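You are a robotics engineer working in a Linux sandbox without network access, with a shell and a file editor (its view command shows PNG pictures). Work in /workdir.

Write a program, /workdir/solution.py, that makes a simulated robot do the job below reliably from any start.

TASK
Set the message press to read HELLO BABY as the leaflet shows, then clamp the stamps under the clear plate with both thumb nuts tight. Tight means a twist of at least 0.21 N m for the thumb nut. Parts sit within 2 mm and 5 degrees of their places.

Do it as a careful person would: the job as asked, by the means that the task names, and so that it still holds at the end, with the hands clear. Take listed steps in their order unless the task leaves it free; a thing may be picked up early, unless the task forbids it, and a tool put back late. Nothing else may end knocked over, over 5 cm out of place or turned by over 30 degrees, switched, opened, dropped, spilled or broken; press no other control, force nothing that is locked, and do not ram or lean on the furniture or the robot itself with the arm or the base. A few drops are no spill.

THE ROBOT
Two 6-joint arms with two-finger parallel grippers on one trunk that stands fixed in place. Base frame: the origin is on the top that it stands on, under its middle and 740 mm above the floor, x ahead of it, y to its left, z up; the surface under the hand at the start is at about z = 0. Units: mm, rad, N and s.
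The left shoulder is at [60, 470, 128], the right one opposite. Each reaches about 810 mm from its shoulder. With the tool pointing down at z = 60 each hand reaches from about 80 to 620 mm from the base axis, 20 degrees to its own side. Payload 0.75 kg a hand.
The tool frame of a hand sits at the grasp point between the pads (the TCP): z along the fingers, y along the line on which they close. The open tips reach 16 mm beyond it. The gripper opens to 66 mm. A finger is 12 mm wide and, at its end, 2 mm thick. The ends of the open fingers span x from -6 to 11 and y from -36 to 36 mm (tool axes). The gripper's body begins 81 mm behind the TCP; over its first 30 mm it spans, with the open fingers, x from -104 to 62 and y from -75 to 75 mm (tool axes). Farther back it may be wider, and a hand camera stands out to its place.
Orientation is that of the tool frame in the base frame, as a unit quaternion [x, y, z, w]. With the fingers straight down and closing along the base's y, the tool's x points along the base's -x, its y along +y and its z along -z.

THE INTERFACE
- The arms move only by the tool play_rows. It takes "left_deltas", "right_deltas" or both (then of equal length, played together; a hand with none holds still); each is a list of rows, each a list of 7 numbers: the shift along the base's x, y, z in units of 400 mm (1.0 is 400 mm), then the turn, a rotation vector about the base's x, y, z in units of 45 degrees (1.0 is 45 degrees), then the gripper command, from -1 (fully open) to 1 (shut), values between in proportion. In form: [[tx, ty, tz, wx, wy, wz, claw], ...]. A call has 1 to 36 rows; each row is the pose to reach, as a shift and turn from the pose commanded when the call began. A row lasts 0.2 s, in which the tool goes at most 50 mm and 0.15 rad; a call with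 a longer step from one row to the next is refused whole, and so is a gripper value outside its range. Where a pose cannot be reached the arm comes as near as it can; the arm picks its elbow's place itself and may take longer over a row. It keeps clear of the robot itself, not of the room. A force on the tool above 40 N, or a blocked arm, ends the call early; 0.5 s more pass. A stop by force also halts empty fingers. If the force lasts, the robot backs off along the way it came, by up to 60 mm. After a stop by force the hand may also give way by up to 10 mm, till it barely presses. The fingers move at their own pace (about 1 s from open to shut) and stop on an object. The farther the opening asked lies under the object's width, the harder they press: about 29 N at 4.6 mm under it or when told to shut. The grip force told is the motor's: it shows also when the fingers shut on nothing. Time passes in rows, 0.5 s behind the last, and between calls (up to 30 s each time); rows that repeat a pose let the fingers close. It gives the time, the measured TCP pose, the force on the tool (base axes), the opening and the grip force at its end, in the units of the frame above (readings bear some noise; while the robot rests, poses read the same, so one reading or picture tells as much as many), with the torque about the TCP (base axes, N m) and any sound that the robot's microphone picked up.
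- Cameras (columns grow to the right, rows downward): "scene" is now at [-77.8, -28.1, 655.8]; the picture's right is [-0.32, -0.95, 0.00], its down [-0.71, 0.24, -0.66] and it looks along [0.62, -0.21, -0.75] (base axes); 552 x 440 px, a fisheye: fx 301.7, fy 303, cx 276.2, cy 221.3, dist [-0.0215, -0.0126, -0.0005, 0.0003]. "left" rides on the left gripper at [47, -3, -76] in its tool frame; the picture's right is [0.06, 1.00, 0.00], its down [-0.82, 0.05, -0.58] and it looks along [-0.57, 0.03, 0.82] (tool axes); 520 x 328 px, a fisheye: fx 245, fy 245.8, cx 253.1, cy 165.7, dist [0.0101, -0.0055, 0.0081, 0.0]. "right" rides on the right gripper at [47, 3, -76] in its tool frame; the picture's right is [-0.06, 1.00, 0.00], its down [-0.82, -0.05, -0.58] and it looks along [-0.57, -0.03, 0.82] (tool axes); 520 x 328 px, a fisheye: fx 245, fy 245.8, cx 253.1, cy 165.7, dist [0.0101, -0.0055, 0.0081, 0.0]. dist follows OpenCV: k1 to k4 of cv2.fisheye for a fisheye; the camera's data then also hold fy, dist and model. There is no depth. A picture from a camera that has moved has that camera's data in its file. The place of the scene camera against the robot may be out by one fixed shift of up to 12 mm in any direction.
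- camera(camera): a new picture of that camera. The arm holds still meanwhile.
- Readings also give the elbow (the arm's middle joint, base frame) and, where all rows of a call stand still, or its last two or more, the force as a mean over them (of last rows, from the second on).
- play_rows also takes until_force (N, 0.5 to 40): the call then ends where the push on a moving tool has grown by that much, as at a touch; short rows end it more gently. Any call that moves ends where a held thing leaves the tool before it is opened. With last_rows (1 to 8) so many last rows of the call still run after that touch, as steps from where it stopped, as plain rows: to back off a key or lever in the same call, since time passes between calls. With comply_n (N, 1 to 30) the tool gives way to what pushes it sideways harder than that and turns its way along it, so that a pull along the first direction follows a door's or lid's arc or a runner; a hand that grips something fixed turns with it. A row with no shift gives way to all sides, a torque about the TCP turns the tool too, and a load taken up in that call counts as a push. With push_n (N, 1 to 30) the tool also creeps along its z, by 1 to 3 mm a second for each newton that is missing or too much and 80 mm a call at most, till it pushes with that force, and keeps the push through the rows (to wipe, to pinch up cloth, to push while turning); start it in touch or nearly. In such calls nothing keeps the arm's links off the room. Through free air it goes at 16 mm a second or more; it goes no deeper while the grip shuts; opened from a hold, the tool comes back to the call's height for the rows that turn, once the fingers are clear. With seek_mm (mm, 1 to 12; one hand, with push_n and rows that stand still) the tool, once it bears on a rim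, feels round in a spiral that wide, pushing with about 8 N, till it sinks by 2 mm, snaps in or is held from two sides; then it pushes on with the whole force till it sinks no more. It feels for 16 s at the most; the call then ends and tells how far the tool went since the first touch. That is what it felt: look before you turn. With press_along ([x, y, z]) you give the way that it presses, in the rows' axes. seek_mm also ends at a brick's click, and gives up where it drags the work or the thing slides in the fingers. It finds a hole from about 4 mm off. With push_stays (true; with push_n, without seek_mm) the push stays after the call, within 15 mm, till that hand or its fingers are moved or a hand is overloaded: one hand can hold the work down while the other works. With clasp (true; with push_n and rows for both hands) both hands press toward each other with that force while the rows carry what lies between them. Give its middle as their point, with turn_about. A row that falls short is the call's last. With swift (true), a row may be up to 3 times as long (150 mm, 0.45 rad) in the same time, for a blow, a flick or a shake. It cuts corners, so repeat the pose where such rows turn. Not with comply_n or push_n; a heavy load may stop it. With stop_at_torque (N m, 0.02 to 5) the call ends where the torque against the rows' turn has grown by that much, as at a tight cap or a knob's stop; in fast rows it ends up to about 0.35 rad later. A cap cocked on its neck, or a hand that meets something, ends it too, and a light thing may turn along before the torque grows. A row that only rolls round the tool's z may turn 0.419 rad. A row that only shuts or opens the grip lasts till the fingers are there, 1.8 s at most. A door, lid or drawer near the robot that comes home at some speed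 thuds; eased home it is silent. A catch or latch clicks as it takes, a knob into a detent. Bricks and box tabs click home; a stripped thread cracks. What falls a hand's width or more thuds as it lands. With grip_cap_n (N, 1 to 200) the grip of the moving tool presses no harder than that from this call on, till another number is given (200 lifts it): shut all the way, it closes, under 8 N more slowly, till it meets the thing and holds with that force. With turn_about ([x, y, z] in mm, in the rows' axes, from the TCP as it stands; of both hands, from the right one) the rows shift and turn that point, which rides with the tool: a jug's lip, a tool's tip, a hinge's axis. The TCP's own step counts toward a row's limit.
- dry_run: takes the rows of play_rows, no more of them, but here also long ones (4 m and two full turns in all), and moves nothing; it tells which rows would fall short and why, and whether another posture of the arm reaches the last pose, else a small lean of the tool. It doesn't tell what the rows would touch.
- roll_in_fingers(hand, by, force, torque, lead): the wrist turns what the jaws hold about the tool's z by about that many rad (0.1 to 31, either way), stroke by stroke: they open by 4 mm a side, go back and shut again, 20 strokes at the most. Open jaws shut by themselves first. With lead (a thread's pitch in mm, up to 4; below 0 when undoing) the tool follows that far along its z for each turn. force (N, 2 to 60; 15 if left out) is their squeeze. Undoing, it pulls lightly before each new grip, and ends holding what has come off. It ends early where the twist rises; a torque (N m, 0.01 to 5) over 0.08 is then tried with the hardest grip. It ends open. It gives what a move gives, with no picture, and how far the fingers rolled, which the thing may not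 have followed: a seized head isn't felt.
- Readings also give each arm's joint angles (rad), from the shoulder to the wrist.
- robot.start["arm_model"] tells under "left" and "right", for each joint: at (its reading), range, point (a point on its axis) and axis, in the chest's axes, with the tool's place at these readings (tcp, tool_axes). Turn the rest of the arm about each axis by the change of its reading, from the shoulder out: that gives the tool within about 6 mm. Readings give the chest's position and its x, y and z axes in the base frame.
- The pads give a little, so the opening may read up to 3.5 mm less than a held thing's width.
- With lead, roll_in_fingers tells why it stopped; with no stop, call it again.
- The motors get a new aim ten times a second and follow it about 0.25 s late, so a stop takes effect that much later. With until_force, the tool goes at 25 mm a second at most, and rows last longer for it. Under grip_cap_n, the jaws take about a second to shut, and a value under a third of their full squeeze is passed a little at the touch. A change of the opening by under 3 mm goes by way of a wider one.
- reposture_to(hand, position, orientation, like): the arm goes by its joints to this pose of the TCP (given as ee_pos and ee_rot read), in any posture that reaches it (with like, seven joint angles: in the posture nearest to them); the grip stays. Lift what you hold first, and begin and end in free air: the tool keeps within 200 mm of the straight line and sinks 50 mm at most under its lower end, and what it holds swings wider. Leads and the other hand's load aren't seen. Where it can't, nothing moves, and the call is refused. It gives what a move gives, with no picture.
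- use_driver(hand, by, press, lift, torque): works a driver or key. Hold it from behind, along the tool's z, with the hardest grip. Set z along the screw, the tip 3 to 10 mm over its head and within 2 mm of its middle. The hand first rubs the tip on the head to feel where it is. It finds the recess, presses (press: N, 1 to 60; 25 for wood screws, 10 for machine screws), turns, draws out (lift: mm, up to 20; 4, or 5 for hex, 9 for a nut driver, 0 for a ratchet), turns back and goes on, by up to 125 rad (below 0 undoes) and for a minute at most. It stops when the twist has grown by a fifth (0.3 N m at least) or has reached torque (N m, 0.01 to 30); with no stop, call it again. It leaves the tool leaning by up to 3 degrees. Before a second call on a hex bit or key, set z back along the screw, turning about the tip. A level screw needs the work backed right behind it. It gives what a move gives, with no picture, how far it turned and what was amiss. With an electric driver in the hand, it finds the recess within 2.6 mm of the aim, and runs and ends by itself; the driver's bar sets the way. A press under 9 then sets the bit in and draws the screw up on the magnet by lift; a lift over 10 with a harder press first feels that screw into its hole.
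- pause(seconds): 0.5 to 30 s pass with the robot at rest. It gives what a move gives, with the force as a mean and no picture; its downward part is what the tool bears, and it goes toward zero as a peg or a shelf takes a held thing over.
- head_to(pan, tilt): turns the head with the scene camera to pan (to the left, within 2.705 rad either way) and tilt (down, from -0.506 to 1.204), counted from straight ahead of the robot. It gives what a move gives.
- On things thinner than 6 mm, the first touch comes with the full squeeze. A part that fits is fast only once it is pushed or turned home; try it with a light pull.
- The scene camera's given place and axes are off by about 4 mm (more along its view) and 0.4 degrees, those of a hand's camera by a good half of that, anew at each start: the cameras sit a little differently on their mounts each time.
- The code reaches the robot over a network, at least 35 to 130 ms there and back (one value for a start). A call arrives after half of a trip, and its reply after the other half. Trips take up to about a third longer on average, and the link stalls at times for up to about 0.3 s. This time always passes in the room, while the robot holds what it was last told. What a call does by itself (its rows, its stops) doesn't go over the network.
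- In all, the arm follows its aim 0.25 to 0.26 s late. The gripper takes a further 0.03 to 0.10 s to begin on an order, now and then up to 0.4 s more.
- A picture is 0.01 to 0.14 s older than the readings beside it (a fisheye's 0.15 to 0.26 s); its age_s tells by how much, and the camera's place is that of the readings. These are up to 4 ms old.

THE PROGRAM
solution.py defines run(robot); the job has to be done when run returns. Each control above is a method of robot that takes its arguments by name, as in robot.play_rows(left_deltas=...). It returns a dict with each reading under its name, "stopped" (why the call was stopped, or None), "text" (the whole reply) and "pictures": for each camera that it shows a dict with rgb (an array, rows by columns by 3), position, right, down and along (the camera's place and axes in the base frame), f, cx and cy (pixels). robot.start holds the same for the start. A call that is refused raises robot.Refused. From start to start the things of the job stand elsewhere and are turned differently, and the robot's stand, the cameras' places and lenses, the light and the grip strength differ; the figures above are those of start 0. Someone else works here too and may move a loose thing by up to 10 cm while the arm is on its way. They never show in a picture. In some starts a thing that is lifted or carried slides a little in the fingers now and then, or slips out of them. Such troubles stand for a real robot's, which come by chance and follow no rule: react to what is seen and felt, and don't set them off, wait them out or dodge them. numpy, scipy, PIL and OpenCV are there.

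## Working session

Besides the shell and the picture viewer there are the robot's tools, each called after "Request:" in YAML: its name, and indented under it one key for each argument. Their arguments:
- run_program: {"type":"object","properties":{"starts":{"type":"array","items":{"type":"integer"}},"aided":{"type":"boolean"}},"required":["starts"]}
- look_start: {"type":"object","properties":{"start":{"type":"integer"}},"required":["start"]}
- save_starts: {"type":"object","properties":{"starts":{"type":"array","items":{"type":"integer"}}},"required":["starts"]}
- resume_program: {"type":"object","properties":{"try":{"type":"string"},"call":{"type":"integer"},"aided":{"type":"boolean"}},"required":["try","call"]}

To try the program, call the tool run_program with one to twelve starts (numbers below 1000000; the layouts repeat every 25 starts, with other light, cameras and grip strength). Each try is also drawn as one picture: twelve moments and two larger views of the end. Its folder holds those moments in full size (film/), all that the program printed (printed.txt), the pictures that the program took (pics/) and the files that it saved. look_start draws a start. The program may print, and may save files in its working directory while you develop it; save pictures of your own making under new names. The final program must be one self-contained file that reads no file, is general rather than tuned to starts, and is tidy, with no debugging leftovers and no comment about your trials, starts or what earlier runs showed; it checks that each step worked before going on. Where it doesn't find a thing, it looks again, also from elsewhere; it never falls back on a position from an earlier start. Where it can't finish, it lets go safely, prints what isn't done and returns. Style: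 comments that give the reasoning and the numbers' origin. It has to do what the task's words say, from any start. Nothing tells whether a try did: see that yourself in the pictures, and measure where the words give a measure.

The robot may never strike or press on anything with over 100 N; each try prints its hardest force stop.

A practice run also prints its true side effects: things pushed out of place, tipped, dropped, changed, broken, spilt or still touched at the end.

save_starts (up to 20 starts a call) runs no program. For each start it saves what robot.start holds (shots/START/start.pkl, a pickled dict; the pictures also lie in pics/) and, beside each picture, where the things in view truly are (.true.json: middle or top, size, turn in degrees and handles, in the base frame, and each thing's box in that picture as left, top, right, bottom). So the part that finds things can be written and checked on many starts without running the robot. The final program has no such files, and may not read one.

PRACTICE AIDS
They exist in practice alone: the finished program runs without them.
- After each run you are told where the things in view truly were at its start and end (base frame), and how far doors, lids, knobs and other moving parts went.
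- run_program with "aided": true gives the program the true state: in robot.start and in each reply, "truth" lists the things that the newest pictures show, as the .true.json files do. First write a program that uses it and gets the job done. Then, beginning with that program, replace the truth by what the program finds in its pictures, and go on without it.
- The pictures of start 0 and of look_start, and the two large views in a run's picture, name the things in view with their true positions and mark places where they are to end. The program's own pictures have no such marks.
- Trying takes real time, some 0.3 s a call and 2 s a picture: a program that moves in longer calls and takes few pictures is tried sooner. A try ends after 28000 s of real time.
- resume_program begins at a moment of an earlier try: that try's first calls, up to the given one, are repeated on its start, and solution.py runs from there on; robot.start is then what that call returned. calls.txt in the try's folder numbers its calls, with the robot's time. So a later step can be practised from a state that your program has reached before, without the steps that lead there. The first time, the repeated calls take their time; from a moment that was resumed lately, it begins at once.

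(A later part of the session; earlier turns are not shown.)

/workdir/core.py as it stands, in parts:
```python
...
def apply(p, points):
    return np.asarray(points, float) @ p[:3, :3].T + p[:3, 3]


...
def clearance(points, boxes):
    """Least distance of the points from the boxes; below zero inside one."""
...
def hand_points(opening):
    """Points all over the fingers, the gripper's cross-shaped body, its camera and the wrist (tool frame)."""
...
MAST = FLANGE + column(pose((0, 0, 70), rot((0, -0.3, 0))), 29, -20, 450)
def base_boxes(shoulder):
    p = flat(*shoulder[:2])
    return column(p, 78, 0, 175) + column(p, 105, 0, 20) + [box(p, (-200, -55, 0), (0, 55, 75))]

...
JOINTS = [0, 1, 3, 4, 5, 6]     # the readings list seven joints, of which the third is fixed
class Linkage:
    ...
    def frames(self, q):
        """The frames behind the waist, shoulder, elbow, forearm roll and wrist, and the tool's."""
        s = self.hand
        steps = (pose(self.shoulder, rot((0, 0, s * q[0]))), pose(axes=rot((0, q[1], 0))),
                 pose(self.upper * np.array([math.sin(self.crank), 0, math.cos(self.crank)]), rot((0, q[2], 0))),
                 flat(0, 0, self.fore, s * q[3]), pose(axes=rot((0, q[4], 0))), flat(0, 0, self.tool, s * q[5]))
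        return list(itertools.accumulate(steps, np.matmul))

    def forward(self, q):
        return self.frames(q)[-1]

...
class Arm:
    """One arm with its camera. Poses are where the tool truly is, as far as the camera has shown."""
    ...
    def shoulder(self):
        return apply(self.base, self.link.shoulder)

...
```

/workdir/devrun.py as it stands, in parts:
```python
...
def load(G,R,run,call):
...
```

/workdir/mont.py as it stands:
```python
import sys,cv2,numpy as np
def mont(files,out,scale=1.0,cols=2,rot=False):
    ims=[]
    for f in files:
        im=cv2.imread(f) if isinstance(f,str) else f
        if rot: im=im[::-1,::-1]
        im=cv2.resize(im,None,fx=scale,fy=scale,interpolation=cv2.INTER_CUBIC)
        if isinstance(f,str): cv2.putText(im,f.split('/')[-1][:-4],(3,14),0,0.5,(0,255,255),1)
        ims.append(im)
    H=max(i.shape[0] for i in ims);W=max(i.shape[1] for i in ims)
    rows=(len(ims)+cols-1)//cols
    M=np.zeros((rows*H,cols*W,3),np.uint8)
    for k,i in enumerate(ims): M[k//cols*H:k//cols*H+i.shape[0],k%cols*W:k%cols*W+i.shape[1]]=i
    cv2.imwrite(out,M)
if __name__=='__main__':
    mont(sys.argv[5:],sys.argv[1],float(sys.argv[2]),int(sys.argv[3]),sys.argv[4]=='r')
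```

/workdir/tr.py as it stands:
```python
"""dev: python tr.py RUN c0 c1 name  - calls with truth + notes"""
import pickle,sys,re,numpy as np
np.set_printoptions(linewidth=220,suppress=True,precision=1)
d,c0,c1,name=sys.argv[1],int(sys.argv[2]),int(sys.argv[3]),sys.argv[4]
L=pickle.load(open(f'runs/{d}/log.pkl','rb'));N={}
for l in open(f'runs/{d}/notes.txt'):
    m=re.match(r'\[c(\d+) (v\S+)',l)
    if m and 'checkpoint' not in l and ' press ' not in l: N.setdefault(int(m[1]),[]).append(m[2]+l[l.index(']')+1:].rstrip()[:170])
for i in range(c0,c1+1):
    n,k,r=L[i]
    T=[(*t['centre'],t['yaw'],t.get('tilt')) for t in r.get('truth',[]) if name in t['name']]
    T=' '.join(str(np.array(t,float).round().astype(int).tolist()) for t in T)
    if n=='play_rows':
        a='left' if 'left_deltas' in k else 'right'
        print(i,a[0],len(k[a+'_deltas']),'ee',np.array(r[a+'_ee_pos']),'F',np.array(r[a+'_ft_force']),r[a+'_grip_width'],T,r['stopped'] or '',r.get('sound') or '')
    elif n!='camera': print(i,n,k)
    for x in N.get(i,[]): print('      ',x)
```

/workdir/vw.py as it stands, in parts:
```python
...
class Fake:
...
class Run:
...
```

```bash
cd /workdir && python tr.py 016_start41 134 160 "letter o"; python - <<'E'
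import pickle
L=pickle.load(open('/workdir/runs/016_start41/log.pkl','rb'))
print(L[139][2]['text'][:1200]); print(L[139][2].keys())
L=pickle.load(open('/workdir/runs/016_start36/log.pkl','rb'))
print(L[184][2]['text'][:700])
E
python tr.py 016_start36 180 190 "letter y"
```

```text
134 r 2 ee [218.5  46.7  40.9] F [0.1 2.6 2.7] 25.0 [-37, 373, 11, -78, 0]  
135 r 2 ee [218.2  46.5  40. ] F [-0.5  2.1  2.2] 33.9 [-37, 373, 11, -78, 0]  
136 r 5 ee [219.9  44.6  73.5] F [-1.  -1.6 -3.8] 33.9 [-37, 373, 11, -78, 0]  
       v52   upright L L 0.96 0.82 1.35
       v52 measure stamp L [-0.49  0.38 -0.31 18.13 14.27 -2.16]
       v52 seated? stamp L L [-0.49  0.38 -0.31 18.13 14.27 -2.16]
       v52 MOVE stamp O [-35.01 378.78   0.16] left 9.43 40.7 True [217.83  25.7 ]
138 r 20 ee [ 290.9 -475.5  225.2] F [-5.1  0.9 -4.8] 65.8 [-37, 373, 11, -78, 0]  
139 l 17 ee [-25.9 344.4  83.6] F [ 2.  -0.9  3.2] 41.0 [-37, 373, 11, -78, 0]  
       v52 TROUBLE the left arm was stopped: out of reach
140 l 2 ee [-25.9 344.5  83.5] F [ 0.2 -0.8  1.4] 41.0 [-37, 373, 11, -78, 0]  
141 l 5 ee [-25.6 347.5 116.8] F [ 0.1 -0.4 -3.7] 41.0 [-37, 373, 11, -78, 0]  
       v52 MOVE stamp O [-35.01 378.78   0.16] left 8.98 40.7 True [217.83  25.7 ]
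142 l 36 ee [-37.  364.7  72.8] F [ 0.7 -0.7  2. ] 41.0 [-37, 373, 11, -78, 0]  
       v52 TROUBLE the left arm was stopped: out of reach
143 l 2 ee [-37.  364.8  72.6] F [ 1.4 -0.4  2. ] 41.0 [-37, 373, 11, -78, 0]  
144 l 5 ee [-35.7 366.6 107.1] F [ 1.   0.4 -4.5] 41.0 [-37, 373, 11, -78, 0]  
       v52 MOVE stamp O [-35.01 378.78   0.16] left 12.93 40.7 True [217.83  25.7 ]
145 l 31 ee [-34.2 358.   64. ] F [-0.2  0.   1.8] 41.0 [-37, 373, 11, -78, 0]  
       v52 TROUBLE the left arm was stopped: out of reach
146 l 2 ee [-34.  358.4  63.5] F [-1.4 -0.2  3.2] 41.0 [-37, 373, 11, -78, 0]  
147 l 5 ee [-32.8 360.7  97.1] F [ 0.1 -0.3 -3.9] 41.0 [-37, 373, 11, -78, 0]  
       v52 MOVE stamp O [-35.01 378.78   0.16] left 12.98 40.7 True [217.83  25.7 ]
148 l 36 ee [-36.2 363.   71.9] F [ 0.  -1.4  3. ] 41.0 [-37, 373, 11, -78, 0]  
       v52 TROUBLE the left arm was stopped: out of reach
149 l 2 ee [-36.  363.4  71.4] F [ 0.3 -1.2  3.3] 41.0 [-37, 373, 11, -78, 0]  
150 l 5 ee [-35.4 365.4 105.6] F [ 1.2  0.2 -3.9] 41.0 [-37, 373, 11, -78, 0]  
       v52 MOVE stamp O [-35.01 378.78   0.16] left 16.93 40.7 True [217.83  25.7 ]
151 l 30 ee [-34.7 357.7  57. ] F [ 0.3 -1.4  1.4] 41.0 [-37, 373, 11, -78, 0]  
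       v52 TROUBLE the left arm was stopped: out of reach
152 l 2 ee [-34.7 357.8  56.9] F [-0.2 -0.8  2.4] 41.0 [-37, 373, 11, -78, 0]  
153 l 5 ee [-33.8 360.3  90.4] F [ 0.5  0.3 -3.3] 41.0 [-37, 373, 11, -78, 0]  
       v52 MOVE stamp O [-35.01 378.78   0.16] left 16.98 40.7 True [217.83  25.7 ]
154 l 36 ee [-35.6 364.6  73.2] F [ 0.  -4.4  1. ] 41.0 [-37, 373, 11, -78, 0]  
       v52 TROUBLE the left arm was stopped: out of reach
155 l 2 ee [-35.6 364.7  73.1] F [-1.1 -3.3  1. ] 41.0 [-37, 373, 11, -78, 0]  
156 l 5 ee [-35.2 366.4 108.1] F [ 0.7 -0.2 -4.9] 41.0 [-37, 373, 11, -78, 0]  
       v52 MOVE stamp O [-35.01 378.78   0.16] left 16.98 40.7 False [ 60. 300.]
157 l 31 ee [-33.3 354.8  51.2] F [-0.2 -0.4  2.8] 41.0 [-37, 373, 11, -78, 0]  
       v53   upright O O 0.97 0.87 0.28
       v53 measure stamp O [ -0.92   2.37  -0.98 -12.21  13.87  -1.8 ]
159 l 5 ee [-34.7 355.2  24.2] F [ 1.  -1.2  3.1] 41.0 [-37, 373, 11, -78, 0]  
160 l 2 ee [-34.7 355.4  24.2] F [-0.2 -1.5  1.1] 24.9 [-37, 373, 11, -79, 0]  
       v53 gripped stamp O 24.9 0.05
t: 264.2
left_ee_pos: [-25.9, 344.4, 83.6]
left_ee_rot: [0.584, 0.788, 0.128, -0.148]
left_ft_force: [2.0, -0.9, 3.2]
left_moment: [0.03, -0.05, -0.13]
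left_grip_width: 41.0
left_finger_force: 0.1
left_joint angles: [1.902, -0.325, 0.0, 2.471, 0.209, 1.34, 0.543]
left_elbow: [72.4, 509.8, 431.8]
left hand out of reach, approached as far as the arm can: row 13 (row 13: the arm would meet the robot's body; short by 17.0 mm and 0.052 rad)
right_ee_pos: [291.3, -475.7, 225.7]
right_ee_rot: [0.011, 1.0, -0.02, -0.008]
right_ft_force: [-3.9, 0.7, -2.4]
right_moment: [0.04, -0.02, 0.05]
right_grip_width: 65.8
right_finger_force: 0.1
right_joint angles: [0.01, -0.412, 0.0, 1.986, -0.04, 1.583, 0.031]
right_elbow: [-5.2, -470.8, 429.4]
left joints allow a turn about the tool's z of: [3.491, -2.443]
chest position: [0.0, -0.1, 127.9]
chest axes: [[1.0, 0.0, 0.0], [0.0, 1.0, 0.0], [0.0, 0.0, 1.0]]
head pan, tilt: [-0.002, 1.201]
dict_keys(['stopped', 'text', 't', 'left_ee_pos', 'left_ee_rot', 'left_ft_force', 'left_moment', 'left_grip_width', 'left_finger_force', 'left_joint angles', 'left_elbow', 'left hand out of reach, approached as far as the arm can', 'right_ee_pos', 'right_ee_rot', 'right_ft_force', 'right_moment', 'right_grip_width', 'right_finger_force', 'right_joint angles', 'right_elbow', "left joints allow a turn about the tool's z of", 'chest position', 'chest axes', 'head pan, tilt', 'truth', 'pictures'])
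t: 300.9
left_ee_pos: [192.8, 385.0, 78.4]
left_ee_rot: [-0.204, 0.974, -0.023, -0.091]
left_ft_force: [1.0, 0.4, 2.2]
left_moment: [0.06, -0.02, -0.13]
left_grip_width: 41.2
left_finger_force: 0.0
left_joint angles: [0.391, -0.464, 0.0, 2.552, 0.152, 1.183, 0.737]
left_elbow: [-15.8, 500.4, 421.6]
left hand out of reach, approached as far as the arm can: row 7 (row 7: the arm would meet the robot's body; short by 12.0 mm and 0.0 rad)
right_ee_pos: [287.8, -479.8, 226.8]
right_ee_rot: [-0.053, 0.998, -0.027, -0.015]
right_ft_force: [-3.7, 0.9, -3.5]
right_moment: [0.04, -0.07, 0.05]
right_grip_width: 66.0
right_finger_force: 0.1
right_joint angles: [0.005, -0.415, 0.0, 1.988, -0.056, 1.597, 
180 r 2 ee [177.8   8.5  37. ] F [-2.1 -5.2  1.2] 33.9 [185, 383, 11, 21, 0]  
181 r 5 ee [179.   10.1  72.4] F [-0.1  0.7 -4.9] 33.9 [185, 383, 11, 21, 0]  
       v69   upright B B 0.97 0.87 1.45
       v69 measure stamp B [-0.2   0.88 -1.1  24.53  6.7   8.95]
       v69 seated? stamp B B [-0.2   0.88 -1.1  24.53  6.7   8.95]
       v69 MOVE stamp Y [184.01 389.29   0.04] left 5.18 40.7 True [175.13 -12.85]
183 r 20 ee [ 287.5 -479.7  226.5] F [-3.6 -0.1 -3. ] 66.0 [185, 383, 11, 21, 0]  
184 l 10 ee [192.8 385.   78.4] F [1.  0.4 2.2] 41.2 [185, 383, 11, 21, 0]  
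       v69 TROUBLE the left arm was stopped: out of reach
185 l 2 ee [192.8 385.   78.2] F [1.7 1.1 2.4] 41.2 [185, 383, 11, 21, 0]  
186 l 5 ee [189.7 385.6 112.6] F [-0.2  1.2 -3.4] 41.2 [185, 383, 11, 21, 0]  
       v69 MOVE stamp Y [184.01 389.29   0.04] left 6.81 36.5 False [ 80. 180.]
187 l 18 ee [184.5 374.   55.3] F [ 1.9 -0.3  2.5] 36.8 [185, 383, 11, 21, 0]  
       v70   upright Y Y 0.98 0.77 0.52
       v70 measure stamp Y [  0.15   0.27  -2.26   6.78   9.62 -11.94]
189 l 5 ee [185.9 374.8  28.5] F [-0.8 -2.   2.9] 36.8 [185, 383, 11, 21, 0]  
190 l 2 ee [186.5 375.1  27.5] F [ 3.3 -0.2  5.2] 20.6 [186, 383, 11, 21, 0]  
       v70 gripped stamp Y 20.6 -0.59
```

```bash
cd /workdir && cat > an37.py <<'E'
from vw import *
import glob
for d in sorted(glob.glob('runs/01[56]*')):
    R=Run(d[5:]);A={n:Arm(Fake(R.L[0][2]),n) for n in('left','right')}
    for i,(n,k,r) in enumerate(R.L):
        if n!='play_rows':continue
        nm='left' if 'left_deltas' in k else 'right';a=A[nm];q=np.array(r[nm+'_joint angles'])[JOINTS]
        p=a.link.forward(q);pts=apply(p,hand_points(round(r[nm+'_grip_width'])))
        B=base_boxes(a.link.shoulder)
        g=[clearance(pts,B[:4]),clearance(pts,B[4:8]),clearance(pts,B[8:]),clearance(pts,MAST)]
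        out='out of reach' in r['text']
        if out or min(g)<32:
            # nearest point
            dd=np.hypot(*(pts[:,:2]-a.link.shoulder[:2]).T);j=dd.argmin()
            w=a.link.frames(q)[4][:3,3]
            print(d[5:],i,nm[0],'OUT' if out else '   ',np.array(g).round(),'nearest',hand_points(round(r[nm+'_grip_width']))[j].round(),dd[j].round(),pts[j,2].round(),'wrist r',np.hypot(*(w-a.link.shoulder)[:2]).round(),w[2].round(),'tcp r',np.hypot(*(p[:3,3]-a.link.shoulder)[:2]).round(),q.round(2))
E
python an37.py | awk '{k=$1 $4 $5 $6; if(k!=l)print; l=k}' | cut -c1-220 | head -70
```

```text
015_start26 76 r     [ 25.  39. 104. 307.] nearest [ 62. -22. -68.] 105.0 137.0 wrist r 196.0 252.0 tcp r 156.0 [ 0.56 -0.35  2.55  0.13  1.15  0.14]
015_start26 78 r     [ 24.  31.  90. 301.] nearest [ 62. -22. -68.] 104.0 108.0 wrist r 192.0 226.0 tcp r 157.0 [ 0.55 -0.28  2.61  0.13  1.    0.11]
015_start26 79 r     [ 24.  34.  89. 301.] nearest [ 62. -22. -68.] 104.0 107.0 wrist r 192.0 225.0 tcp r 157.0 [ 0.55 -0.28  2.61  0.13  1.    0.11]
015_start27 36 r     [185. 202. 228.  27.] nearest [-30. -75. -81.] 267.0 172.0 wrist r 352.0 287.0 tcp r 344.0 [ 1.81  0.08  1.96 -0.02  1.14  1.83]
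015_start27 173 l     [324. 308. 351.  32.] nearest [ 62. -25. -81.] 404.0 117.0 wrist r 472.0 234.0 tcp r 468.0 [ 1.44  0.52  1.49 -0.03  1.16 -0.16]
015_start27 186 l     [349. 333. 376.  32.] nearest [ 62. -25. -81.] 429.0 117.0 wrist r 497.0 235.0 tcp r 493.0 [ 1.45  0.59  1.35 -0.03  1.22 -0.17]
015_start27 330 r     [183. 176. 200.  29.] nearest [  0.  75. -81.] 265.0 104.0 wrist r 344.0 221.0 tcp r 338.0 [ 1.78  0.18  2.08 -0.02  0.91 -1.54]
015_start27 331 r     [183. 176. 201.  28.] nearest [  0.  75. -81.] 266.0 104.0 wrist r 344.0 221.0 tcp r 338.0 [ 1.78  0.18  2.08 -0.01  0.9  -1.54]
015_start31 49 l     [268. 280. 304.  25.] nearest [  62.  -25. -111.] 345.0 206.0 wrist r 407.0 297.0 tcp r 410.0 [ 1.51  0.23  1.71 -0.03  1.18 -0.06]
015_start31 101 r     [396. 384. 422.  24.] nearest [ 62.  25. -81.] 474.0 141.0 wrist r 539.0 260.0 tcp r 537.0 [ 1.51  0.72  1.03 -0.01  1.4  -0.08]
015_start31 103 r     [389. 372. 414.  14.] nearest [  62.   25. -111.] 468.0 143.0 wrist r 529.0 233.0 tcp r 533.0 [ 1.51  0.71  1.14 -0.    1.27 -0.07]
015_start44 42 r     [ 31.  79. 126. 347.] nearest [ -30.  -75. -111.] 109.0 199.0 wrist r 183.0 293.0 tcp r 196.0 [ 0.52 -0.49  2.5  -0.04  1.07  2.1 ]
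016_start25 55 l     [242. 260. 284.  26.] nearest [ -30.  -75. -111.] 320.0 206.0 wrist r 397.0 296.0 tcp r 399.0 [ 1.52  0.2   1.75 -0.06  1.18 -1.66]
016_start25 60 r     [ 19.  34. 117. 429.] nearest [ 62. -22. -68.] 101.0 139.0 wrist r 194.0 252.0 tcp r 148.0 [-0.13 -0.35  2.56 -0.05  1.17  0.24]
016_start25 62 r     [ 20.  23. 105. 421.] nearest [ 62. -22. -68.] 101.0 112.0 wrist r 194.0 225.0 tcp r 148.0 [-0.13 -0.27  2.61 -0.04  1.04  0.22]
016_start25 63 r     [ 19.  24. 104. 421.] nearest [ 62. -22. -68.] 101.0 112.0 wrist r 193.0 225.0 tcp r 147.0 [-0.14 -0.27  2.61 -0.03  1.04  0.2 ]
016_start25 112 r     [395. 385. 423.  25.] nearest [-30. -75. -81.] 474.0 132.0 wrist r 558.0 245.0 tcp r 549.0 [ 1.55  0.83  0.89 -0.11  1.48  1.75]
016_start25 114 r     [394. 378. 420.  16.] nearest [-30. -75. -81.] 473.0 111.0 wrist r 554.0 225.0 tcp r 549.0 [ 1.56  0.83  0.96 -0.11  1.39  1.76]
016_start25 115 r     [393. 377. 419.  16.] nearest [-30. -75. -81.] 472.0 110.0 wrist r 555.0 223.0 tcp r 548.0 [ 1.56  0.83  0.96 -0.11  1.4   1.76]
016_start29 42 r     [ 23.  74. 133. 436.] nearest [   0.  -75. -111.] 100.0 212.0 wrist r 174.0 302.0 tcp r 176.0 [-0.05 -0.54  2.5  -0.01  1.17  1.54]
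016_start29 55 l     [255. 270. 292.  24.] nearest [  62.  -25. -111.] 332.0 207.0 wrist r 392.0 298.0 tcp r 397.0 [ 1.54  0.19  1.77  0.01  1.15 -0.05]
016_start29 196 r     [ 32.  59. 124. 425.] nearest [  62.   25. -111.] 112.0 172.0 wrist r 177.0 261.0 tcp r 178.0 [-0.09 -0.44  2.59 -0.02  0.99 -0.56]
016_start29 198 r     [ 31.  48. 113. 417.] nearest [  62.   25. -111.] 112.0 140.0 wrist r 175.0 230.0 tcp r 178.0 [-0.09 -0.35  2.66 -0.01  0.83 -0.59]
016_start29 199 r     [ 30.  50. 112. 416.] nearest [  62.   25. -111.] 111.0 139.0 wrist r 174.0 229.0 tcp r 177.0 [-0.09 -0.35  2.66 -0.01  0.82 -0.59]
016_start29 211 r     [388. 381. 418.  29.] nearest [ -30.  -75. -111.] 468.0 170.0 wrist r 543.0 259.0 tcp r 545.0 [ 1.55  0.74  0.99 -0.02  1.4   1.64]
016_start29 213 r     [387. 372. 414.  21.] nearest [ -30.  -75. -111.] 466.0 145.0 wrist r 542.0 234.0 tcp r 542.0 [ 1.55  0.76  1.04 -0.02  1.34  1.63]
016_start30 26 r     [241. 252. 280.  19.] nearest [ -30.  -75. -111.] 320.0 163.0 wrist r 363.0 272.0 tcp r 428.0 [ 1.57  0.14  1.94 -0.04  0.73  1.66]
016_start30 125 l     [ 12.  32.  82. 238.] nearest [ 62.  22. -68.] 94.0 139.0 wrist r 185.0 255.0 tcp r 145.0 [ 1.07 -0.39  2.58  0.05  1.16  0.24]
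016_start30 127 l     [ 10.  20.  58. 230.] nearest [ 62.  22. -68.] 91.0 107.0 wrist r 177.0 226.0 tcp r 146.0 [ 1.08 -0.34  2.66  0.05  0.98  0.23]
016_start30 323 l     [337. 331. 366.  25.] nearest [ 30.  75. -81.] 416.0 135.0 wrist r 503.0 245.0 tcp r 492.0 [1.44 0.6  1.3  0.21 1.31 1.18]
016_start30 325 l     [334. 319. 359.  15.] nearest [ 30.  75. -81.] 412.0 108.0 wrist r 499.0 219.0 tcp r 489.0 [1.45 0.62 1.36 0.2  1.23 1.18]
016_start30 326 l     [333. 318. 358.  15.] nearest [ 30.  75. -81.] 412.0 107.0 wrist r 498.0 218.0 tcp r 488.0 [1.45 0.62 1.36 0.2  1.22 1.18]
016_start33 53 l     [240. 258. 279.  24.] nearest [  62.   25. -111.] 317.0 207.0 wrist r 374.0 299.0 tcp r 385.0 [1.61 0.13 1.84 0.02 1.11 0.03]
016_start33 55 l     [169. 204. 213.  29.] nearest [  62.   25. -111.] 247.0 208.0 wrist r 306.0 302.0 tcp r 319.0 [ 1.74 -0.08  2.1   0.02  1.05  0.17]
016_start33 60 r     [  9.  36.  74. 225.] nearest [  62.   25. -111.] 89.0 168.0 wrist r 154.0 258.0 tcp r 158.0 [ 1.07 -0.53  2.66  0.02  0.99 -0.5 ]
016_start33 62 r     [ 11.  27.  61. 213.] nearest [  62.   25. -111.] 91.0 140.0 wrist r 155.0 231.0 tcp r 160.0 [ 1.08 -0.44  2.71  0.01  0.84 -0.5 ]
016_start33 63 r     [ 11.  29.  60. 212.] nearest [  62.   25. -111.] 91.0 139.0 wrist r 155.0 230.0 tcp r 160.0 [ 1.08 -0.44  2.72  0.01  0.84 -0.5 ]
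016_start33 99 r     [401. 393. 429.  17.] nearest [  30.  -75. -111.] 479.0 171.0 wrist r 557.0 261.0 tcp r 560.0 [1.58 0.81 0.86 0.02 1.46 1.04]
016_start33 101 r     [400. 385. 425.  12.] nearest [  30.  -75. -111.] 478.0 141.0 wrist r 555.0 233.0 tcp r 561.0 [1.58 0.82 0.94 0.   1.35 1.04]
016_start33 102 r     [400. 384. 425.  11.] nearest [  30.  -75. -111.] 478.0 140.0 wrist r 555.0 231.0 tcp r 560.0 [1.58 0.82 0.94 0.   1.35 1.04]
016_start33 126 l     [284. 273. 315.  31.] nearest [  30.   75. -111.] 365.0 137.0 wrist r 436.0 232.0 tcp r 451.0 [1.46 0.41 1.67 0.   0.98 0.94]
016_start33 128 l     [284. 273. 316.  31.] nearest [  30.   75. -111.] 366.0 138.0 wrist r 436.0 233.0 tcp r 452.0 [ 1.46  0.41  1.67 -0.    0.98  0.95]
016_start34 135 l     [ 15.  26.  59. 202.] nearest [ 62. -25. -81.] 96.0 146.0 wrist r 176.0 253.0 tcp r 145.0 [ 1.27 -0.42  2.61 -0.03  1.12 -0.64]
016_start34 137 l     [ 15.  15.  55. 191.] nearest [ 62. -25. -81.] 96.0 121.0 wrist r 175.0 228.0 tcp r 147.0 [ 1.27 -0.35  2.66 -0.04  0.98 -0.62]
016_start34 138 l     [ 15.  17.  59. 191.] nearest [ 62. -25. -81.] 96.0 120.0 wrist r 176.0 227.0 tcp r 146.0 [ 1.27 -0.34  2.66 -0.04  0.98 -0.61]
016_start35 34 r     [ 28.  73. 109. 316.] nearest [  30.  -75. -111.] 106.0 203.0 wrist r 177.0 296.0 tcp r 185.0 [ 0.7  -0.52  2.51 -0.02  1.11  1.5 ]
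016_start35 133 l     [302. 314. 342.  29.] nearest [ 30. -75. -81.] 382.0 175.0 wrist r 463.0 294.0 tcp r 461.0 [ 1.46  0.42  1.44 -0.09  1.3  -1.01]
016_start35 285 r     [313. 299. 339.  29.] nearest [  30.  -75. -111.] 392.0 134.0 wrist r 465.0 227.0 tcp r 474.0 [ 1.46  0.5   1.53 -0.05  1.06  1.49]
016_start36 88 r     [ 24.  37.  92. 272.] nearest [ 62.  22. -68.] 103.0 140.0 wrist r 196.0 253.0 tcp r 150.0 [ 0.87 -0.35  2.55 -0.07  1.18 -0.1 ]
016_start36 90 r     [ 22.  26.  76. 264.] nearest [ 62.  22. -68.] 101.0 111.0 wrist r 194.0 224.0 tcp r 149.0 [ 0.86 -0.26  2.61 -0.07  1.03 -0.11]
016_start36 91 r     [ 21.  27.  75. 264.] nearest [ 62.  22. -68.] 100.0 110.0 wrist r 194.0 224.0 tcp r 148.0 [ 0.86 -0.26  2.61 -0.07  1.03 -0.11]
016_start36 101 r     [ 11.  37.  75. 238.] nearest [ 30.  75. -81.] 93.0 137.0 wrist r 164.0 255.0 tcp r 162.0 [ 0.94 -0.48  2.64 -0.05  1.   -0.74]
016_start36 103 r     [ 11.  28.  58. 225.] nearest [ 30.  75. -81.] 95.0 110.0 wrist r 167.0 229.0 tcp r 164.0 [ 0.95 -0.38  2.68 -0.06  0.86 -0.74]
016_start36 104 r     [ 11.  33.  58. 225.] nearest [ 30.  75. -81.] 94.0 110.0 wrist r 166.0 229.0 tcp r 163.0 [ 0.95 -0.38  2.68 -0.06  0.86 -0.74]
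016_start36 184 l OUT [ 11.  49. 109. 347.] nearest [ 30.  75. -81.] 92.0 163.0 wrist r 180.0 275.0 tcp r 158.0 [ 0.39 -0.46  2.55  0.15  1.18  0.74]
016_start36 185 l     [ 11.  49. 109. 347.] nearest [ 30.  75. -81.] 92.0 163.0 wrist r 180.0 275.0 tcp r 158.0 [ 0.39 -0.46  2.55  0.15  1.18  0.74]
016_start36 186 l     [ 24.  80. 114. 356.] nearest [ 30.  75. -81.] 90.0 198.0 wrist r 179.0 309.0 tcp r 155.0 [ 0.39 -0.53  2.47  0.15  1.34  0.76]
016_start36 187 l     [ 25.  38.  95. 288.] nearest [ 62. -22. -68.] 105.0 134.0 wrist r 192.0 251.0 tcp r 157.0 [ 0.77 -0.36  2.57 -0.1   1.11 -0.35]
016_start36 189 l     [ 25.  32.  84. 284.] nearest [ 62. -22. -68.] 105.0 106.0 wrist r 189.0 225.0 tcp r 158.0 [ 0.74 -0.28  2.62 -0.09  0.97 -0.37]
016_start36 190 l     [ 25.  35.  84. 284.] nearest [ 62. -22. -68.] 105.0 106.0 wrist r 189.0 225.0 tcp r 158.0 [ 0.74 -0.28  2.62 -0.09  0.97 -0.37]
016_start37 34 r     [ 27.  76. 109. 270.] nearest [  30.  -75. -111.] 105.0 209.0 wrist r 182.0 298.0 tcp r 182.0 [ 0.92 -0.5   2.49  0.    1.15  0.94]
016_start40 151 r     [ 25.  58.  79. 233.] nearest [  62.    0. -111.] 109.0 169.0 wrist r 171.0 258.0 tcp r 171.0 [ 1.1  -0.46  2.61  0.05  0.99 -0.07]
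016_start40 153 r     [ 26.  51.  65. 226.] nearest [  62.    0. -111.] 109.0 142.0 wrist r 170.0 231.0 tcp r 173.0 [ 1.09 -0.38  2.67  0.06  0.84 -0.06]
016_start40 154 r     [ 26.  48.  65. 226.] nearest [  62.    0. -111.] 109.0 142.0 wrist r 170.0 231.0 tcp r 173.0 [ 1.09 -0.38  2.67  0.06  0.84 -0.06]
016_start41 40 r     [319. 329. 357.  22.] nearest [ 30. -75. -81.] 397.0 177.0 wrist r 473.0 296.0 tcp r 472.0 [ 1.52  0.44  1.38 -0.04  1.32  1.54]
016_start41 60 l     [350. 343. 379.  22.] nearest [ 62.  22. -68.] 429.0 136.0 wrist r 517.0 254.0 tcp r 482.0 [1.48 0.64 1.2  0.05 1.48 0.43]
016_start41 70 l     [252. 254. 285.  29.] nearest [ -30.   75. -111.] 331.0 159.0 wrist r 403.0 254.0 tcp r 423.0 [1.44 0.28 1.79 0.21 0.98 1.82]
016_start41 72 l     [250. 240. 278.  26.] nearest [ -30.   75. -111.] 329.0 133.0 wrist r 402.0 226.0 tcp r 419.0 [1.44 0.33 1.83 0.23 0.91 1.79]
016_start41 83 l     [243. 240. 272.  28.] nearest [  62.    0. -111.] 322.0 165.0 wrist r 382.0 255.0 tcp r 386.0 [ 1.52  0.22  1.88 -0.02  1.02 -0.02]
016_start41 85 l     [245. 233. 270.  24.] nearest [  62.    0. -111.] 323.0 142.0 wrist r 384.0 232.0 tcp r 388.0 [ 1.53  0.26  1.91 -0.02  0.95 -0.01]
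```

```bash
cd /workdir && python an37.py | grep -E "start41 1[3-6]|start42" | cut -c1-220; python tr.py 016_start35 118 200 "letter l" | cut -c1-230
```

```text
016_start41 139 l OUT [ 31.  53.  51. 174.] nearest [ 30.  75. -81.] 110.0 172.0 wrist r 212.0 268.0 tcp r 153.0 [ 1.9  -0.32  2.47  0.21  1.34  0.54]
016_start41 140 l     [ 30.  52.  50. 175.] nearest [ 30.  75. -81.] 109.0 172.0 wrist r 212.0 267.0 tcp r 152.0 [ 1.9  -0.32  2.47  0.21  1.34  0.54]
016_start41 141 l     [ 30.  84.  56. 178.] nearest [ 30.  75. -81.] 107.0 205.0 wrist r 210.0 301.0 tcp r 150.0 [ 1.9  -0.4   2.41  0.21  1.48  0.57]
016_start41 142 l OUT [ 16.  40.  37. 212.] nearest [-30. -75. -81.] 97.0 161.0 wrist r 202.0 256.0 tcp r 143.0 [ 2.   -0.33  2.52  0.23  1.3  -2.58]
016_start41 143 l     [ 16.  39.  38. 211.] nearest [-30. -75. -81.] 97.0 161.0 wrist r 203.0 256.0 tcp r 144.0 [ 2.   -0.33  2.52  0.23  1.3  -2.58]
016_start41 144 l     [ 25.  71.  39. 213.] nearest [-30. -75. -81.] 95.0 196.0 wrist r 201.0 290.0 tcp r 141.0 [ 2.   -0.41  2.46  0.23  1.45 -2.55]
016_start41 145 l OUT [ 23.  34.  38. 186.] nearest [ 30.  75. -81.] 104.0 153.0 wrist r 210.0 246.0 tcp r 147.0 [ 1.97 -0.28  2.52  0.22  1.27  0.54]
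016_start41 146 l     [ 23.  34.  37. 186.] nearest [ 30.  75. -81.] 103.0 152.0 wrist r 209.0 246.0 tcp r 146.0 [ 1.97 -0.28  2.52  0.23  1.27  0.54]
016_start41 147 l     [ 23.  64.  36. 189.] nearest [ 30.  75. -81.] 101.0 186.0 wrist r 207.0 279.0 tcp r 143.0 [ 1.97 -0.37  2.46  0.22  1.42  0.57]
016_start41 148 l OUT [ 17.  39.  38. 209.] nearest [-30. -75. -81.] 98.0 161.0 wrist r 205.0 255.0 tcp r 144.0 [ 2.   -0.32  2.52  0.23  1.3  -2.57]
016_start41 149 l     [ 17.  38.  38. 209.] nearest [-30. -75. -81.] 98.0 160.0 wrist r 204.0 254.0 tcp r 144.0 [ 2.   -0.32  2.52  0.23  1.3  -2.57]
016_start41 150 l     [ 25.  70.  40. 209.] nearest [-30. -75. -81.] 97.0 194.0 wrist r 204.0 287.0 tcp r 142.0 [ 1.99 -0.4   2.45  0.22  1.45 -2.54]
016_start41 151 l OUT [ 23.  28.  38. 183.] nearest [ 30.  75. -81.] 104.0 146.0 wrist r 211.0 238.0 tcp r 147.0 [ 1.97 -0.25  2.53  0.23  1.24  0.53]
016_start41 152 l     [ 23.  28.  38. 183.] nearest [ 30.  75. -81.] 104.0 146.0 wrist r 211.0 238.0 tcp r 147.0 [ 1.97 -0.25  2.53  0.23  1.24  0.53]
016_start41 153 l     [ 22.  58.  36. 188.] nearest [ 30.  75. -81.] 102.0 180.0 wrist r 209.0 272.0 tcp r 144.0 [ 1.97 -0.35  2.47  0.22  1.39  0.57]
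016_start41 154 l OUT [ 15.  39.  37. 211.] nearest [-30. -75. -81.] 96.0 162.0 wrist r 202.0 256.0 tcp r 142.0 [ 1.99 -0.33  2.52  0.23  1.31 -2.57]
016_start41 155 l     [ 15.  39.  37. 211.] nearest [-30. -75. -81.] 96.0 162.0 wrist r 202.0 256.0 tcp r 142.0 [ 1.99 -0.33  2.52  0.23  1.31 -2.57]
016_start41 156 l     [ 25.  72.  40. 213.] nearest [-30. -75. -81.] 95.0 196.0 wrist r 201.0 290.0 tcp r 141.0 [ 2.   -0.42  2.46  0.22  1.46 -2.54]
016_start41 157 l     [ 37.  25.  38. 158.] nearest [ 9. 25. 13.] 119.0 47.0 wrist r 245.0 210.0 tcp r 148.0 [ 1.88 -0.06  2.46  0.28  1.35  0.4 ]
016_start41 159 l     [ 38.  14.  39. 153.] nearest [11. 29.  4.] 120.0 28.0 wrist r 243.0 185.0 tcp r 149.0 [1.88 0.02 2.49 0.3  1.23 0.35]
016_start41 160 l     [ 44.  20.  40. 153.] nearest [ 30.  75. -81.] 123.0 109.0 wrist r 242.0 185.0 tcp r 148.0 [1.88 0.02 2.49 0.3  1.23 0.34]
016_start42 38 r     [ 31.  80.  96. 206.] nearest [-30. -75. -81.] 110.0 180.0 wrist r 185.0 299.0 tcp r 184.0 [ 1.52 -0.49  2.48 -0.03  1.16  2.28]
016_start42 60 r     [ 29.  54.  80. 170.] nearest [ 30.  75. -81.] 110.0 138.0 wrist r 183.0 255.0 tcp r 178.0 [ 1.5  -0.4   2.58 -0.03  0.99 -0.77]
016_start42 62 r     [ 29.  45.  63. 164.] nearest [ 30.  75. -81.] 109.0 111.0 wrist r 181.0 230.0 tcp r 179.0 [ 1.5  -0.33  2.64 -0.03  0.84 -0.78]
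016_start42 63 r     [ 29.  50.  63. 164.] nearest [ 30.  75. -81.] 109.0 110.0 wrist r 180.0 229.0 tcp r 179.0 [ 1.5  -0.33  2.64 -0.03  0.84 -0.78]
016_start42 231 r     [430. 421. 459.  32.] nearest [  62.   25. -111.] 508.0 183.0 wrist r 574.0 272.0 tcp r 575.0 [ 1.56  0.92  0.62 -0.02  1.6  -0.43]
016_start42 233 r     [427. 412. 453.  26.] nearest [ 62.  25. -81.] 505.0 131.0 wrist r 574.0 248.0 tcp r 570.0 [ 1.55  0.92  0.7  -0.03  1.54 -0.45]
016_start42 235 r     [427. 407. 451.  20.] nearest [ 62.  25. -81.] 505.0 103.0 wrist r 576.0 219.0 tcp r 569.0 [ 1.55  0.94  0.75 -0.03  1.48 -0.45]
016_start42 236 r     [427. 406. 451.  20.] nearest [ 62.  25. -81.] 505.0 101.0 wrist r 575.0 217.0 tcp r 569.0 [ 1.55  0.94  0.76 -0.03  1.47 -0.45]
118 r 5 ee [119.9  21.5  30. ] F [-0.7 -0.7  2.1] 24.6 [119, 11, 12, 0, 92] [267, -129, 22, -90, 0]  
       v48   down 1 -1.72
119 r 3 ee [120.   21.8  29.7] F [-1.   1.3  6.4] 24.6 [119, 12, 11, -5, 92] [267, -129, 22, -90, 0]  
       v48   down 4 1.27
120 r 3 ee [120.2  22.5  29.4] F [ 0.1  2.9 11.3] 24.6 [119, 12, 11, -10, 92] [267, -129, 22, -90, 0]  
       v48   down 7 4.27
121 r 3 ee [120.1  23.2  32.1] F [-2.3 -5.  -1.8] 24.6 [119, 13, 14, -7, 92] [267, -129, 22, -90, 0]  
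122 r 2 ee [120.9  24.9  32.5] F [ 0.3  5.1 -0.3] 33.8 [118, 14, 11, 177, 90] [267, -129, 22, -90, 0]  
123 r 5 ee [121.1  22.   60.3] F [ 0.1  1.1 -4.5] 33.8 [118, 14, 11, 177, 90] [267, -129, 22, -90, 0]  
       v48 MOVE stamp [104.56  20.87  10.36] right 19.37 40.7 False [120.  20.]
124 r 11 ee [130.9  20.2  43.8] F [-1.2 -0.8  1.8] 40.8 [118, 14, 11, 177, 90] [267, -129, 22, -90, 0]  
       v49   upright L L 0.63 0.42 1.19
       v49   upright L L 0.61 0.45 2.19
       v49 measure stamp None
       v49 TROUBLE the stamp is no longer where it was
126 r 2 ee [131.   20.1  43.6] F [-1.3 -1.2  0.9] 40.8 [118, 14, 11, 177, 90] [267, -129, 22, -90, 0]  
127 r 5 ee [130.1  20.   77. ] F [ 0.4  0.4 -4.3] 40.8 [118, 14, 11, 177, 90] [267, -129, 22, -90, 0]  
128 r 10 ee [ 92.6  24.4 170.1] F [ 0.3 -2.2 -5. ] 65.8 [118, 14, 11, 177, 90] [267, -129, 22, -90, 0]  
       v50 stock [('stamp', [306.0, 592.0], 0.033), ('stamp', [266.0, 576.0], 0.032), ('stamp', [286.0, 594.0], 0.024)]
130 r 18 ee [ 299.2 -476.8  221.2] F [-5.4  1.6 -4.2] 65.8 [118, 14, 11, 177, 90] [267, -129, 22, -90, 0]  
131 head_to {'pan': 0.0, 'tilt': 1.2}
       v50 stock [('stamp', [306.0, 592.0], 0.033), ('stamp', [266.0, 576.0], 0.032), ('stamp', [286.0, 594.0], 0.024), ('stamp', [116.0, 22.0], 0.085), ('stamp', [228.0, 580.0], 0
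133 l 24 ee [128.6  14.   94.4] F [-1.5  8.  -0.7] 66.1 [118, 14, 11, 177, 90] [267, -129, 22, -90, 0]  
       v51   upright L L 0.45 0.42 11.17
       v51   upright L L 0.46 0.43 11.29
       v51   tipped [(0.65, None, [-1.0, 0.0, -0.0]), (0.64, None, [1.0, -0.0, 0.0]), (0.57, None, [-1.0, 0.0, 0.0]), (0.55, None, [1.0, -0.0, -0.0])]
       v51 measure stamp [   19.       3.46    10.08  1209.5  -1223.96 -1201.46]
       v51 MOVE stamp [135.    25.46  11.09] left 18.15 40.7 False [113.25  48.31]
135 l 24 ee [127.   11.2  55.8] F [ 0.8 -1.2  3.7] 40.9 [118, 14, 11, 177, 90] [267, -129, 22, -90, 0]  
       v52   upright Y Y 0.59 0.12 0.03
       v52   upright Y Y 0.59 0.13 0.1
       v52   tipped [(0.81, None, [1.0, -0.0, 0.0]), (0.81, None, [1.0, -0.0, 0.0]), (0.81, None, [1.0, -0.0, 0.0]), (0.6, None, [-1.0, 0.0, 0.1])]
       v52 measure stamp [-0.22 -1.93 26.5  -3.13  0.03 -0.01]
       v52 MOVE stamp [108.53  25.78  10.74] left 18.75 40.7 False [120.  20.]
137 l 32 ee [130.7  19.2  37.8] F [ 0.3 -1.1  2.7] 40.9 [118, 14, 11, 177, 90] [267, -129, 22, -90, 0]  
       v53   tipped [(0.84, None, [1.0, -0.0, -0.0]), (0.74, None, [1.0, 0.0, 0.0]), (0.6, None, [-0.1, -1.0, -0.0]), (0.6, None, [1.0, 0.2, 0.0])]
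       v53 measure stamp [   -1.14    -4.31    12.9    -36.3    -26.87 -1566.01]
       v53 MOVE stamp [121.32  26.76  13.33] left 19.44 36.5 False [120.  20.]
139 l 31 ee [147.7  19.2  38.3] F [0.1 0.  2.2] 36.0 [118, 14, 11, 177, 90] [267, -129, 22, -90, 0]  
       v54   upright L L 0.54 0.47 8.63
       v54   upright L L 0.53 0.48 8.67
       v54   tipped [(0.56, None, [-1.0, -0.0, -0.0]), (0.49, None, [-1.0, -0.0, 0.0]), (0.44, None, [-0.1, -1.0, 0.0]), (0.44, None, [1.0, 0.2, -0.0])]
       v54 measure stamp [-1.9   0.58 12.8  -2.19 -2.2  -0.  ]
       v54 MOVE stamp [134.08  26.03  11.22] left 18.15 40.7 False [113.25  48.31]
141 l 12 ee [129.4   9.5  56.3] F [ 0.6 -1.2  3.4] 41.0 [118, 14, 11, 177, 90] [267, -129, 22, -90, 0]  
       v55   upright Y Y 0.56 0.16 0.17
       v55   upright Y Y 0.57 0.16 0.37
       v55   tipped [(0.79, None, [1.0, -0.0, 0.0]), (0.79, None, [1.0, -0.0, 0.0]), (0.78, None, [1.0, -0.0, 0.0]), (0.48, None, [-1.0, 0.0, -0.0])]
       v55 measure stamp [ 0.4  -0.97 26.45 -0.04  3.1   0.02]
       v55 MOVE stamp [107.64  25.4   10.71] left 18.78 40.7 False [120.  20.]
143 l 32 ee [130.2  20.7  36. ] F [-0.4  0.5  1.8] 41.0 [118, 14, 11, 177, 90] [267, -129, 22, -90, 0]  
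       v56   tipped [(1.14, 'L', [1.0, -0.0, -0.0]), (0.99, 'L', [1.0, -0.1, -0.0]), (0.85, None, [1.0, -0.0, -0.0]), (0.65, None, [-1.0, 0.0, 0.0])]
       v56 measure stamp L [ 1.27 -0.13 -1.47 -0.03  0.04 -3.12]
       v56 MOVE stamp L [106.22  26.72  10.94] left 19.26 40.7 False [120.  40.]
145 l 32 ee [135.1  17.9  38. ] F [1.1 0.1 3.4] 41.0 [118, 14, 11, 177, 90] [267, -129, 22, -90, 0]  
       v57   upright L L 0.32 0.46 0.41
       v57   upright L L 0.31 0.46 0.73
       v57   tipped [(0.58, None, [1.0, -0.0, -0.0]), (0.55, None, [-1.0, 0.0, 0.0]), (0.49, None, [-0.9, 0.4, 0.0]), (0.47, None, [-1.0, 0.0, -0.0])]
       v57 measure stamp L [  0.21   0.31   0.38 -10.94  -3.7   -5.93]
147 l 5 ee [131.3  19.2   9.4] F [ 0.2 -0.8  2.5] 41.0 [118, 14, 11, 177, 90] [267, -129, 22, -90, 0]  
148 l 2 ee [131.3  19.1   9.2] F [-0.3 -2.1  2.7] 25.0 [118, 14, 11, 1, 90] [267, -129, 22, -90, 0]  
       v57 gripped stamp L 25.0 -0.1
       v58   load 0.49 0.6 [  -0.3     0.88    0.36 -105.85    1.6    -2.9 ] 25.0
150 l 28 ee [106.9  45.5  34. ] F [ 1.6 -1.3  3.7] 25.0 [119, 31, 32, 62, 7] [267, -129, 22, -90, 0]  
       v59   load 0.64 0.88 [  0.2   -0.41  -0.29 -43.79  -7.82   0.93] 25.0
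152 l 4 ee [106.8  45.2  15. ] F [-0.7 -2.2  3.4] 25.0 [121, 29, 13, 62, 10] [267, -129, 22, -90, 0]  
       v59   down 1 -0.77
153 l 3 ee [106.4  44.9  13.5] F [-3.6  4.4  4.7] 25.0 [120, 29, 12, 61, 10] [267, -129, 22, -90, 0]  
       v59   down 4 1.51
154 l 3 ee [106.2  43.8  13.4] F [-5.2  6.2  7.1] 25.0 [120, 28, 12, 61, 11] [267, -129, 22, -90, 0]  
       v59   down 7 3.85
155 l 2 ee [106.3  44.   13.4] F [ 0.3 -6.6 -4. ] 25.0 [120, 28, 12, 61, 11] [267, -129, 22, -90, 0]  
156 l 2 ee [106.2  45.1  12.5] F [ 1.  -4.2 -2.5] 33.9 [120, 31, 11, 58, 20] [267, -129, 22, -90, 0]  
157 l 5 ee [109.1  44.8  44.9] F [-0.2  1.  -4.8] 33.9 [120, 31, 11, 58, 20] [267, -129, 22, -90, 0]  
       v59 MOVE stamp L [118.68  38.08  -3.11] right 1.67 40.7 True [ 266.54 -145.43]
158 l 26 ee [292.2 483.2 224.4] F [-4.4 -0.4 -2.3] 65.9 [120, 31, 11, 58, 20] [267, -129, 22, -90, 0]  
159 r 19 ee [117.7  42.5  56.1] F [0.8 1.5 3.1] 40.9 [120, 31, 11, 58, 20] [267, -129, 22, -90, 0]  
       v60   upright L L 0.98 0.78 16.4
       v60 measure stamp L [  1.37   2.46   0.63 231.21 155.3   30.18]
       v60 MOVE stamp L [116.25  36.65   2.9 ] right 2.35 40.7 True [ 266.54 -145.43]
161 r 8 ee [116.1  50.9  53.1] F [0.3 3.2 2.1] 40.9 [120, 31, 11, 58, 20] [267, -129, 22, -90, 0]  
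       v61   upright L L 0.99 0.88 21.71
       v61 measure stamp L [  0.24   0.44  -5.51 101.93   6.3  -13.48]
       v61 MOVE stamp L [115.93  34.83   3.6 ] right 2.83 40.7 True [ 266.54 -145.43]
163 r 7 ee [112.2  48.2  49.8] F [0.5 8.7 0.4] 40.9 [120, 31, 11, 58, 20] [267, -129, 22, -90, 0]  
       v62   upright L L 0.99 0.89 21.83
       v62 measure stamp L [  0.74  -2.31  -4.78   1.48   1.89 -10.07]
165 r 3 ee [114.   47.3  51.1] F [ 0.4  0.4 -5. ] 40.9 [120, 31, 11, 58, 20] [267, -129, 22, -90, 0]  
       v63   upright L L 0.98 0.71 15.06
       v63 measure stamp L [   3.75   -2.35   -4.79  -86.64 -112.68   43.01]
167 r 6 ee [113.9  50.1  32.1] F [-0.4  1.6  2.9] 40.9 [120, 31, 11, 58, 20] [267, -129, 22, -90, 0]  
       v63 TROUBLE the fingers met something above the stamp L
168 r 2 ee [113.9  49.5  31.3] F [0.  1.7 2.5] 40.9 [120, 31, 11, 58, 20] [267, -129, 22, -90, 0]  
169 r 5 ee [113.8  50.4  63.3] F [-0.3  1.  -3.8] 40.9 [120, 31, 11, 58, 20] [267, -129, 22, -90, 0]  
       v63 MOVE stamp L [114.09  37.14   2.07] right 1.96 40.7 True [ 266.54 -145.43]
170 r 7 ee [117.   51.6  58.5] F [-0.7  2.4  3.1] 40.9 [120, 31, 11, 58, 20] [267, -129, 22, -90, 0]  
       v64   upright L L 0.95 0.7 0.33
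       v64 measure stamp L [   1.34   -5.64   -0.13 -253.83  -44.     19.19]
172 r 7 ee [115.2  47.8  30.2] F [1.5 1.8 3.7] 40.9 [120, 31, 11, 58, 20] [267, -129, 22, -90, 0]  
173 r 2 ee [115.2  47.2  28.7] F [ 0.7 -2.5  3.7] 25.8 [120, 31, 11, 59, 20] [267, -129, 22, -90, 0]  
       v64 gripped stamp L 25.8 -1.18
       v65   load 0.48 0.76 [ -0.63   5.71  -2.71 327.89  39.33  30.19] 25.8
175 r 29 ee [ 262.5 -143.5   60.3] F [0.  1.5 1.9] 25.0 [266, -155, 40, -93, 4] [267, -129, 22, -90, 0]  
       v66   load 0.79 0.79 [-0.31 -0.14 -0.92  5.53  7.85 -8.01] 25.0
177 r 4 ee [ 263.7 -143.4   46.5] F [ 0.  -3.2  8.3] 25.0 [267, -155, 26, -92, 4] [267, -129, 22, -90, 0]  
       v67   load 0.6 0.63 [ 0.02  0.38  0.42  5.96  3.77 -9.37] 25.0
       v67 insert 0 0.9 [ 0.19 -0.04  4.25  8.31 -0.32 -3.97] 2.73
179 r 3 ee [ 264.  -143.4   44.2] F [-0.2 -1.2  6.4] 24.9 [267, -155, 24, -91, 4] [267, -129, 22, -90, 0]  
       v68   load 0.52 0.51 [-0.19  0.56  0.34 10.47  9.08  1.77] 24.9
       v68 insert 0 -1.9 [ 0.48  0.51  2.21 17.52  7.9   0.48] 3.0
181 r 2 ee [ 264.  -143.4   43.8] F [-0.3 -0.6  6.1] 24.9 [267, -155, 23, -91, 4] [267, -129, 22, -90, 0]  
182 r 2 ee [ 264.1 -143.1   41. ] F [1.9 2.3 1.5] 33.8 [267, -155, 22, -91, 0] [267, -129, 22, -90, 0]  
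183 r 5 ee [ 264.1 -143.3   75.5] F [ 0.2 -0.6 -4.1] 33.8 [267, -155, 22, -91, 0] [267, -129, 22, -90, 0]  
       v69   upright L L 0.97 0.62 0.49
       v69 measure stamp L [ -0.16  -0.12  -0.08  -6.26   8.07 -13.88]
       v69 seated? stamp L L [ -0.16  -0.12  -0.08  -6.26   8.07 -13.88]
       v69 MOVE stamp O [120.38 -75.6    0.14] right 1.14 40.7 True [ 266.58 -171.  ]
185 r 15 ee [120.1 -74.2  57.6] F [1.5 1.2 2.9] 40.7 [267, -155, 22, -91, 0] [267, -129, 22, -90, 0]  
       v70   upright O O 0.99 0.86 0.6
       v70 measure stamp O [-0.2  -0.65 -1.92  4.96  9.26 -3.01]
187 r 5 ee [119.3 -74.1  28.1] F [-0.1  1.4  2.4] 40.7 [267, -155, 22, -91, 0] [267, -129, 22, -90, 0]  
188 r 2 ee [119.3 -74.2  28. ] F [-0.1  2.6  4.3] 24.9 [267, -155, 22, -91, 0] [267, -129, 22, -90, 0]  
       v70 gripped stamp O 24.9 0.14
       v71   load 0.75 0.75 [-0.23 -0.61 -0.65  5.6   5.35 -7.28] 24.9
190 r 23 ee [ 262.5 -170.2   58.8] F [0.4 1.8 3. ] 24.9 [267, -155, 22, -91, 0] [267, -129, 22, -90, 0]  
       v72   load 0.86 0.86 [-0.12  0.13 -0.21  9.36  1.37 -6.23] 24.9
192 r 4 ee [ 265.9 -170.    41.8] F [-0.1  1.2  2.8] 24.9 [267, -155, 22, -91, 0] [267, -129, 22, -90, 0]  
       v73   load 0.64 0.66 [  0.28   0.2    0.58  -3.28  -8.56 -10.01] 24.9
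       v73 insert 0 0.9 [ -0.22  -0.22   1.38  -0.59 -17.41  -6.46] -1.07
194 r 2 ee [ 266.  -170.    40.6] F [-1.1  1.3  5.7] 24.9 [267, -155, 22, -91, 0] [267, -129, 22, -90, 0]  
195 r 2 ee [ 266.1 -170.3   40.4] F [-0.4  0.4  3. ] 33.6 [267, -155, 22, -91, 0] [267, -129, 22, -90, 0]  
196 r 5 ee [ 266.5 -171.4   76.2] F [-1.1 -0.3 -5.1] 33.6 [267, -155, 22, -91, 0] [267, -129, 22, -90, 0]  
       v74   upright O O 0.98 0.83 1.07
       v74 measure stamp O [ -0.3   -0.51  -0.37 -17.92   5.91  -0.56]
       v74 seated? stamp O O [ 0.3   0.51 -0.37 17.92 -5.91 -0.56]
       v74 MOVE stamp B [ 428.65 -459.57    0.09] right 1.11 40.7 True [222.54 -81.57]
198 r 13 ee [ 428.  -470.4   55.9] F [ 0.3 -0.6  4.1] 40.6 [267, -155, 22, -91, 0] [267, -129, 22, -90, 0]  
       v75   upright B B 0.98 0.89 0.87
       v75 measure stamp B [-0.62  0.8   1.32 11.46 12.86 12.84]
200 r 5 ee [ 427.  -467.3   30.4] F [1.2 0.9 3.2] 40.6 [267, -155, 22, -91, 0] [267, -129, 22, -90, 0]  
```

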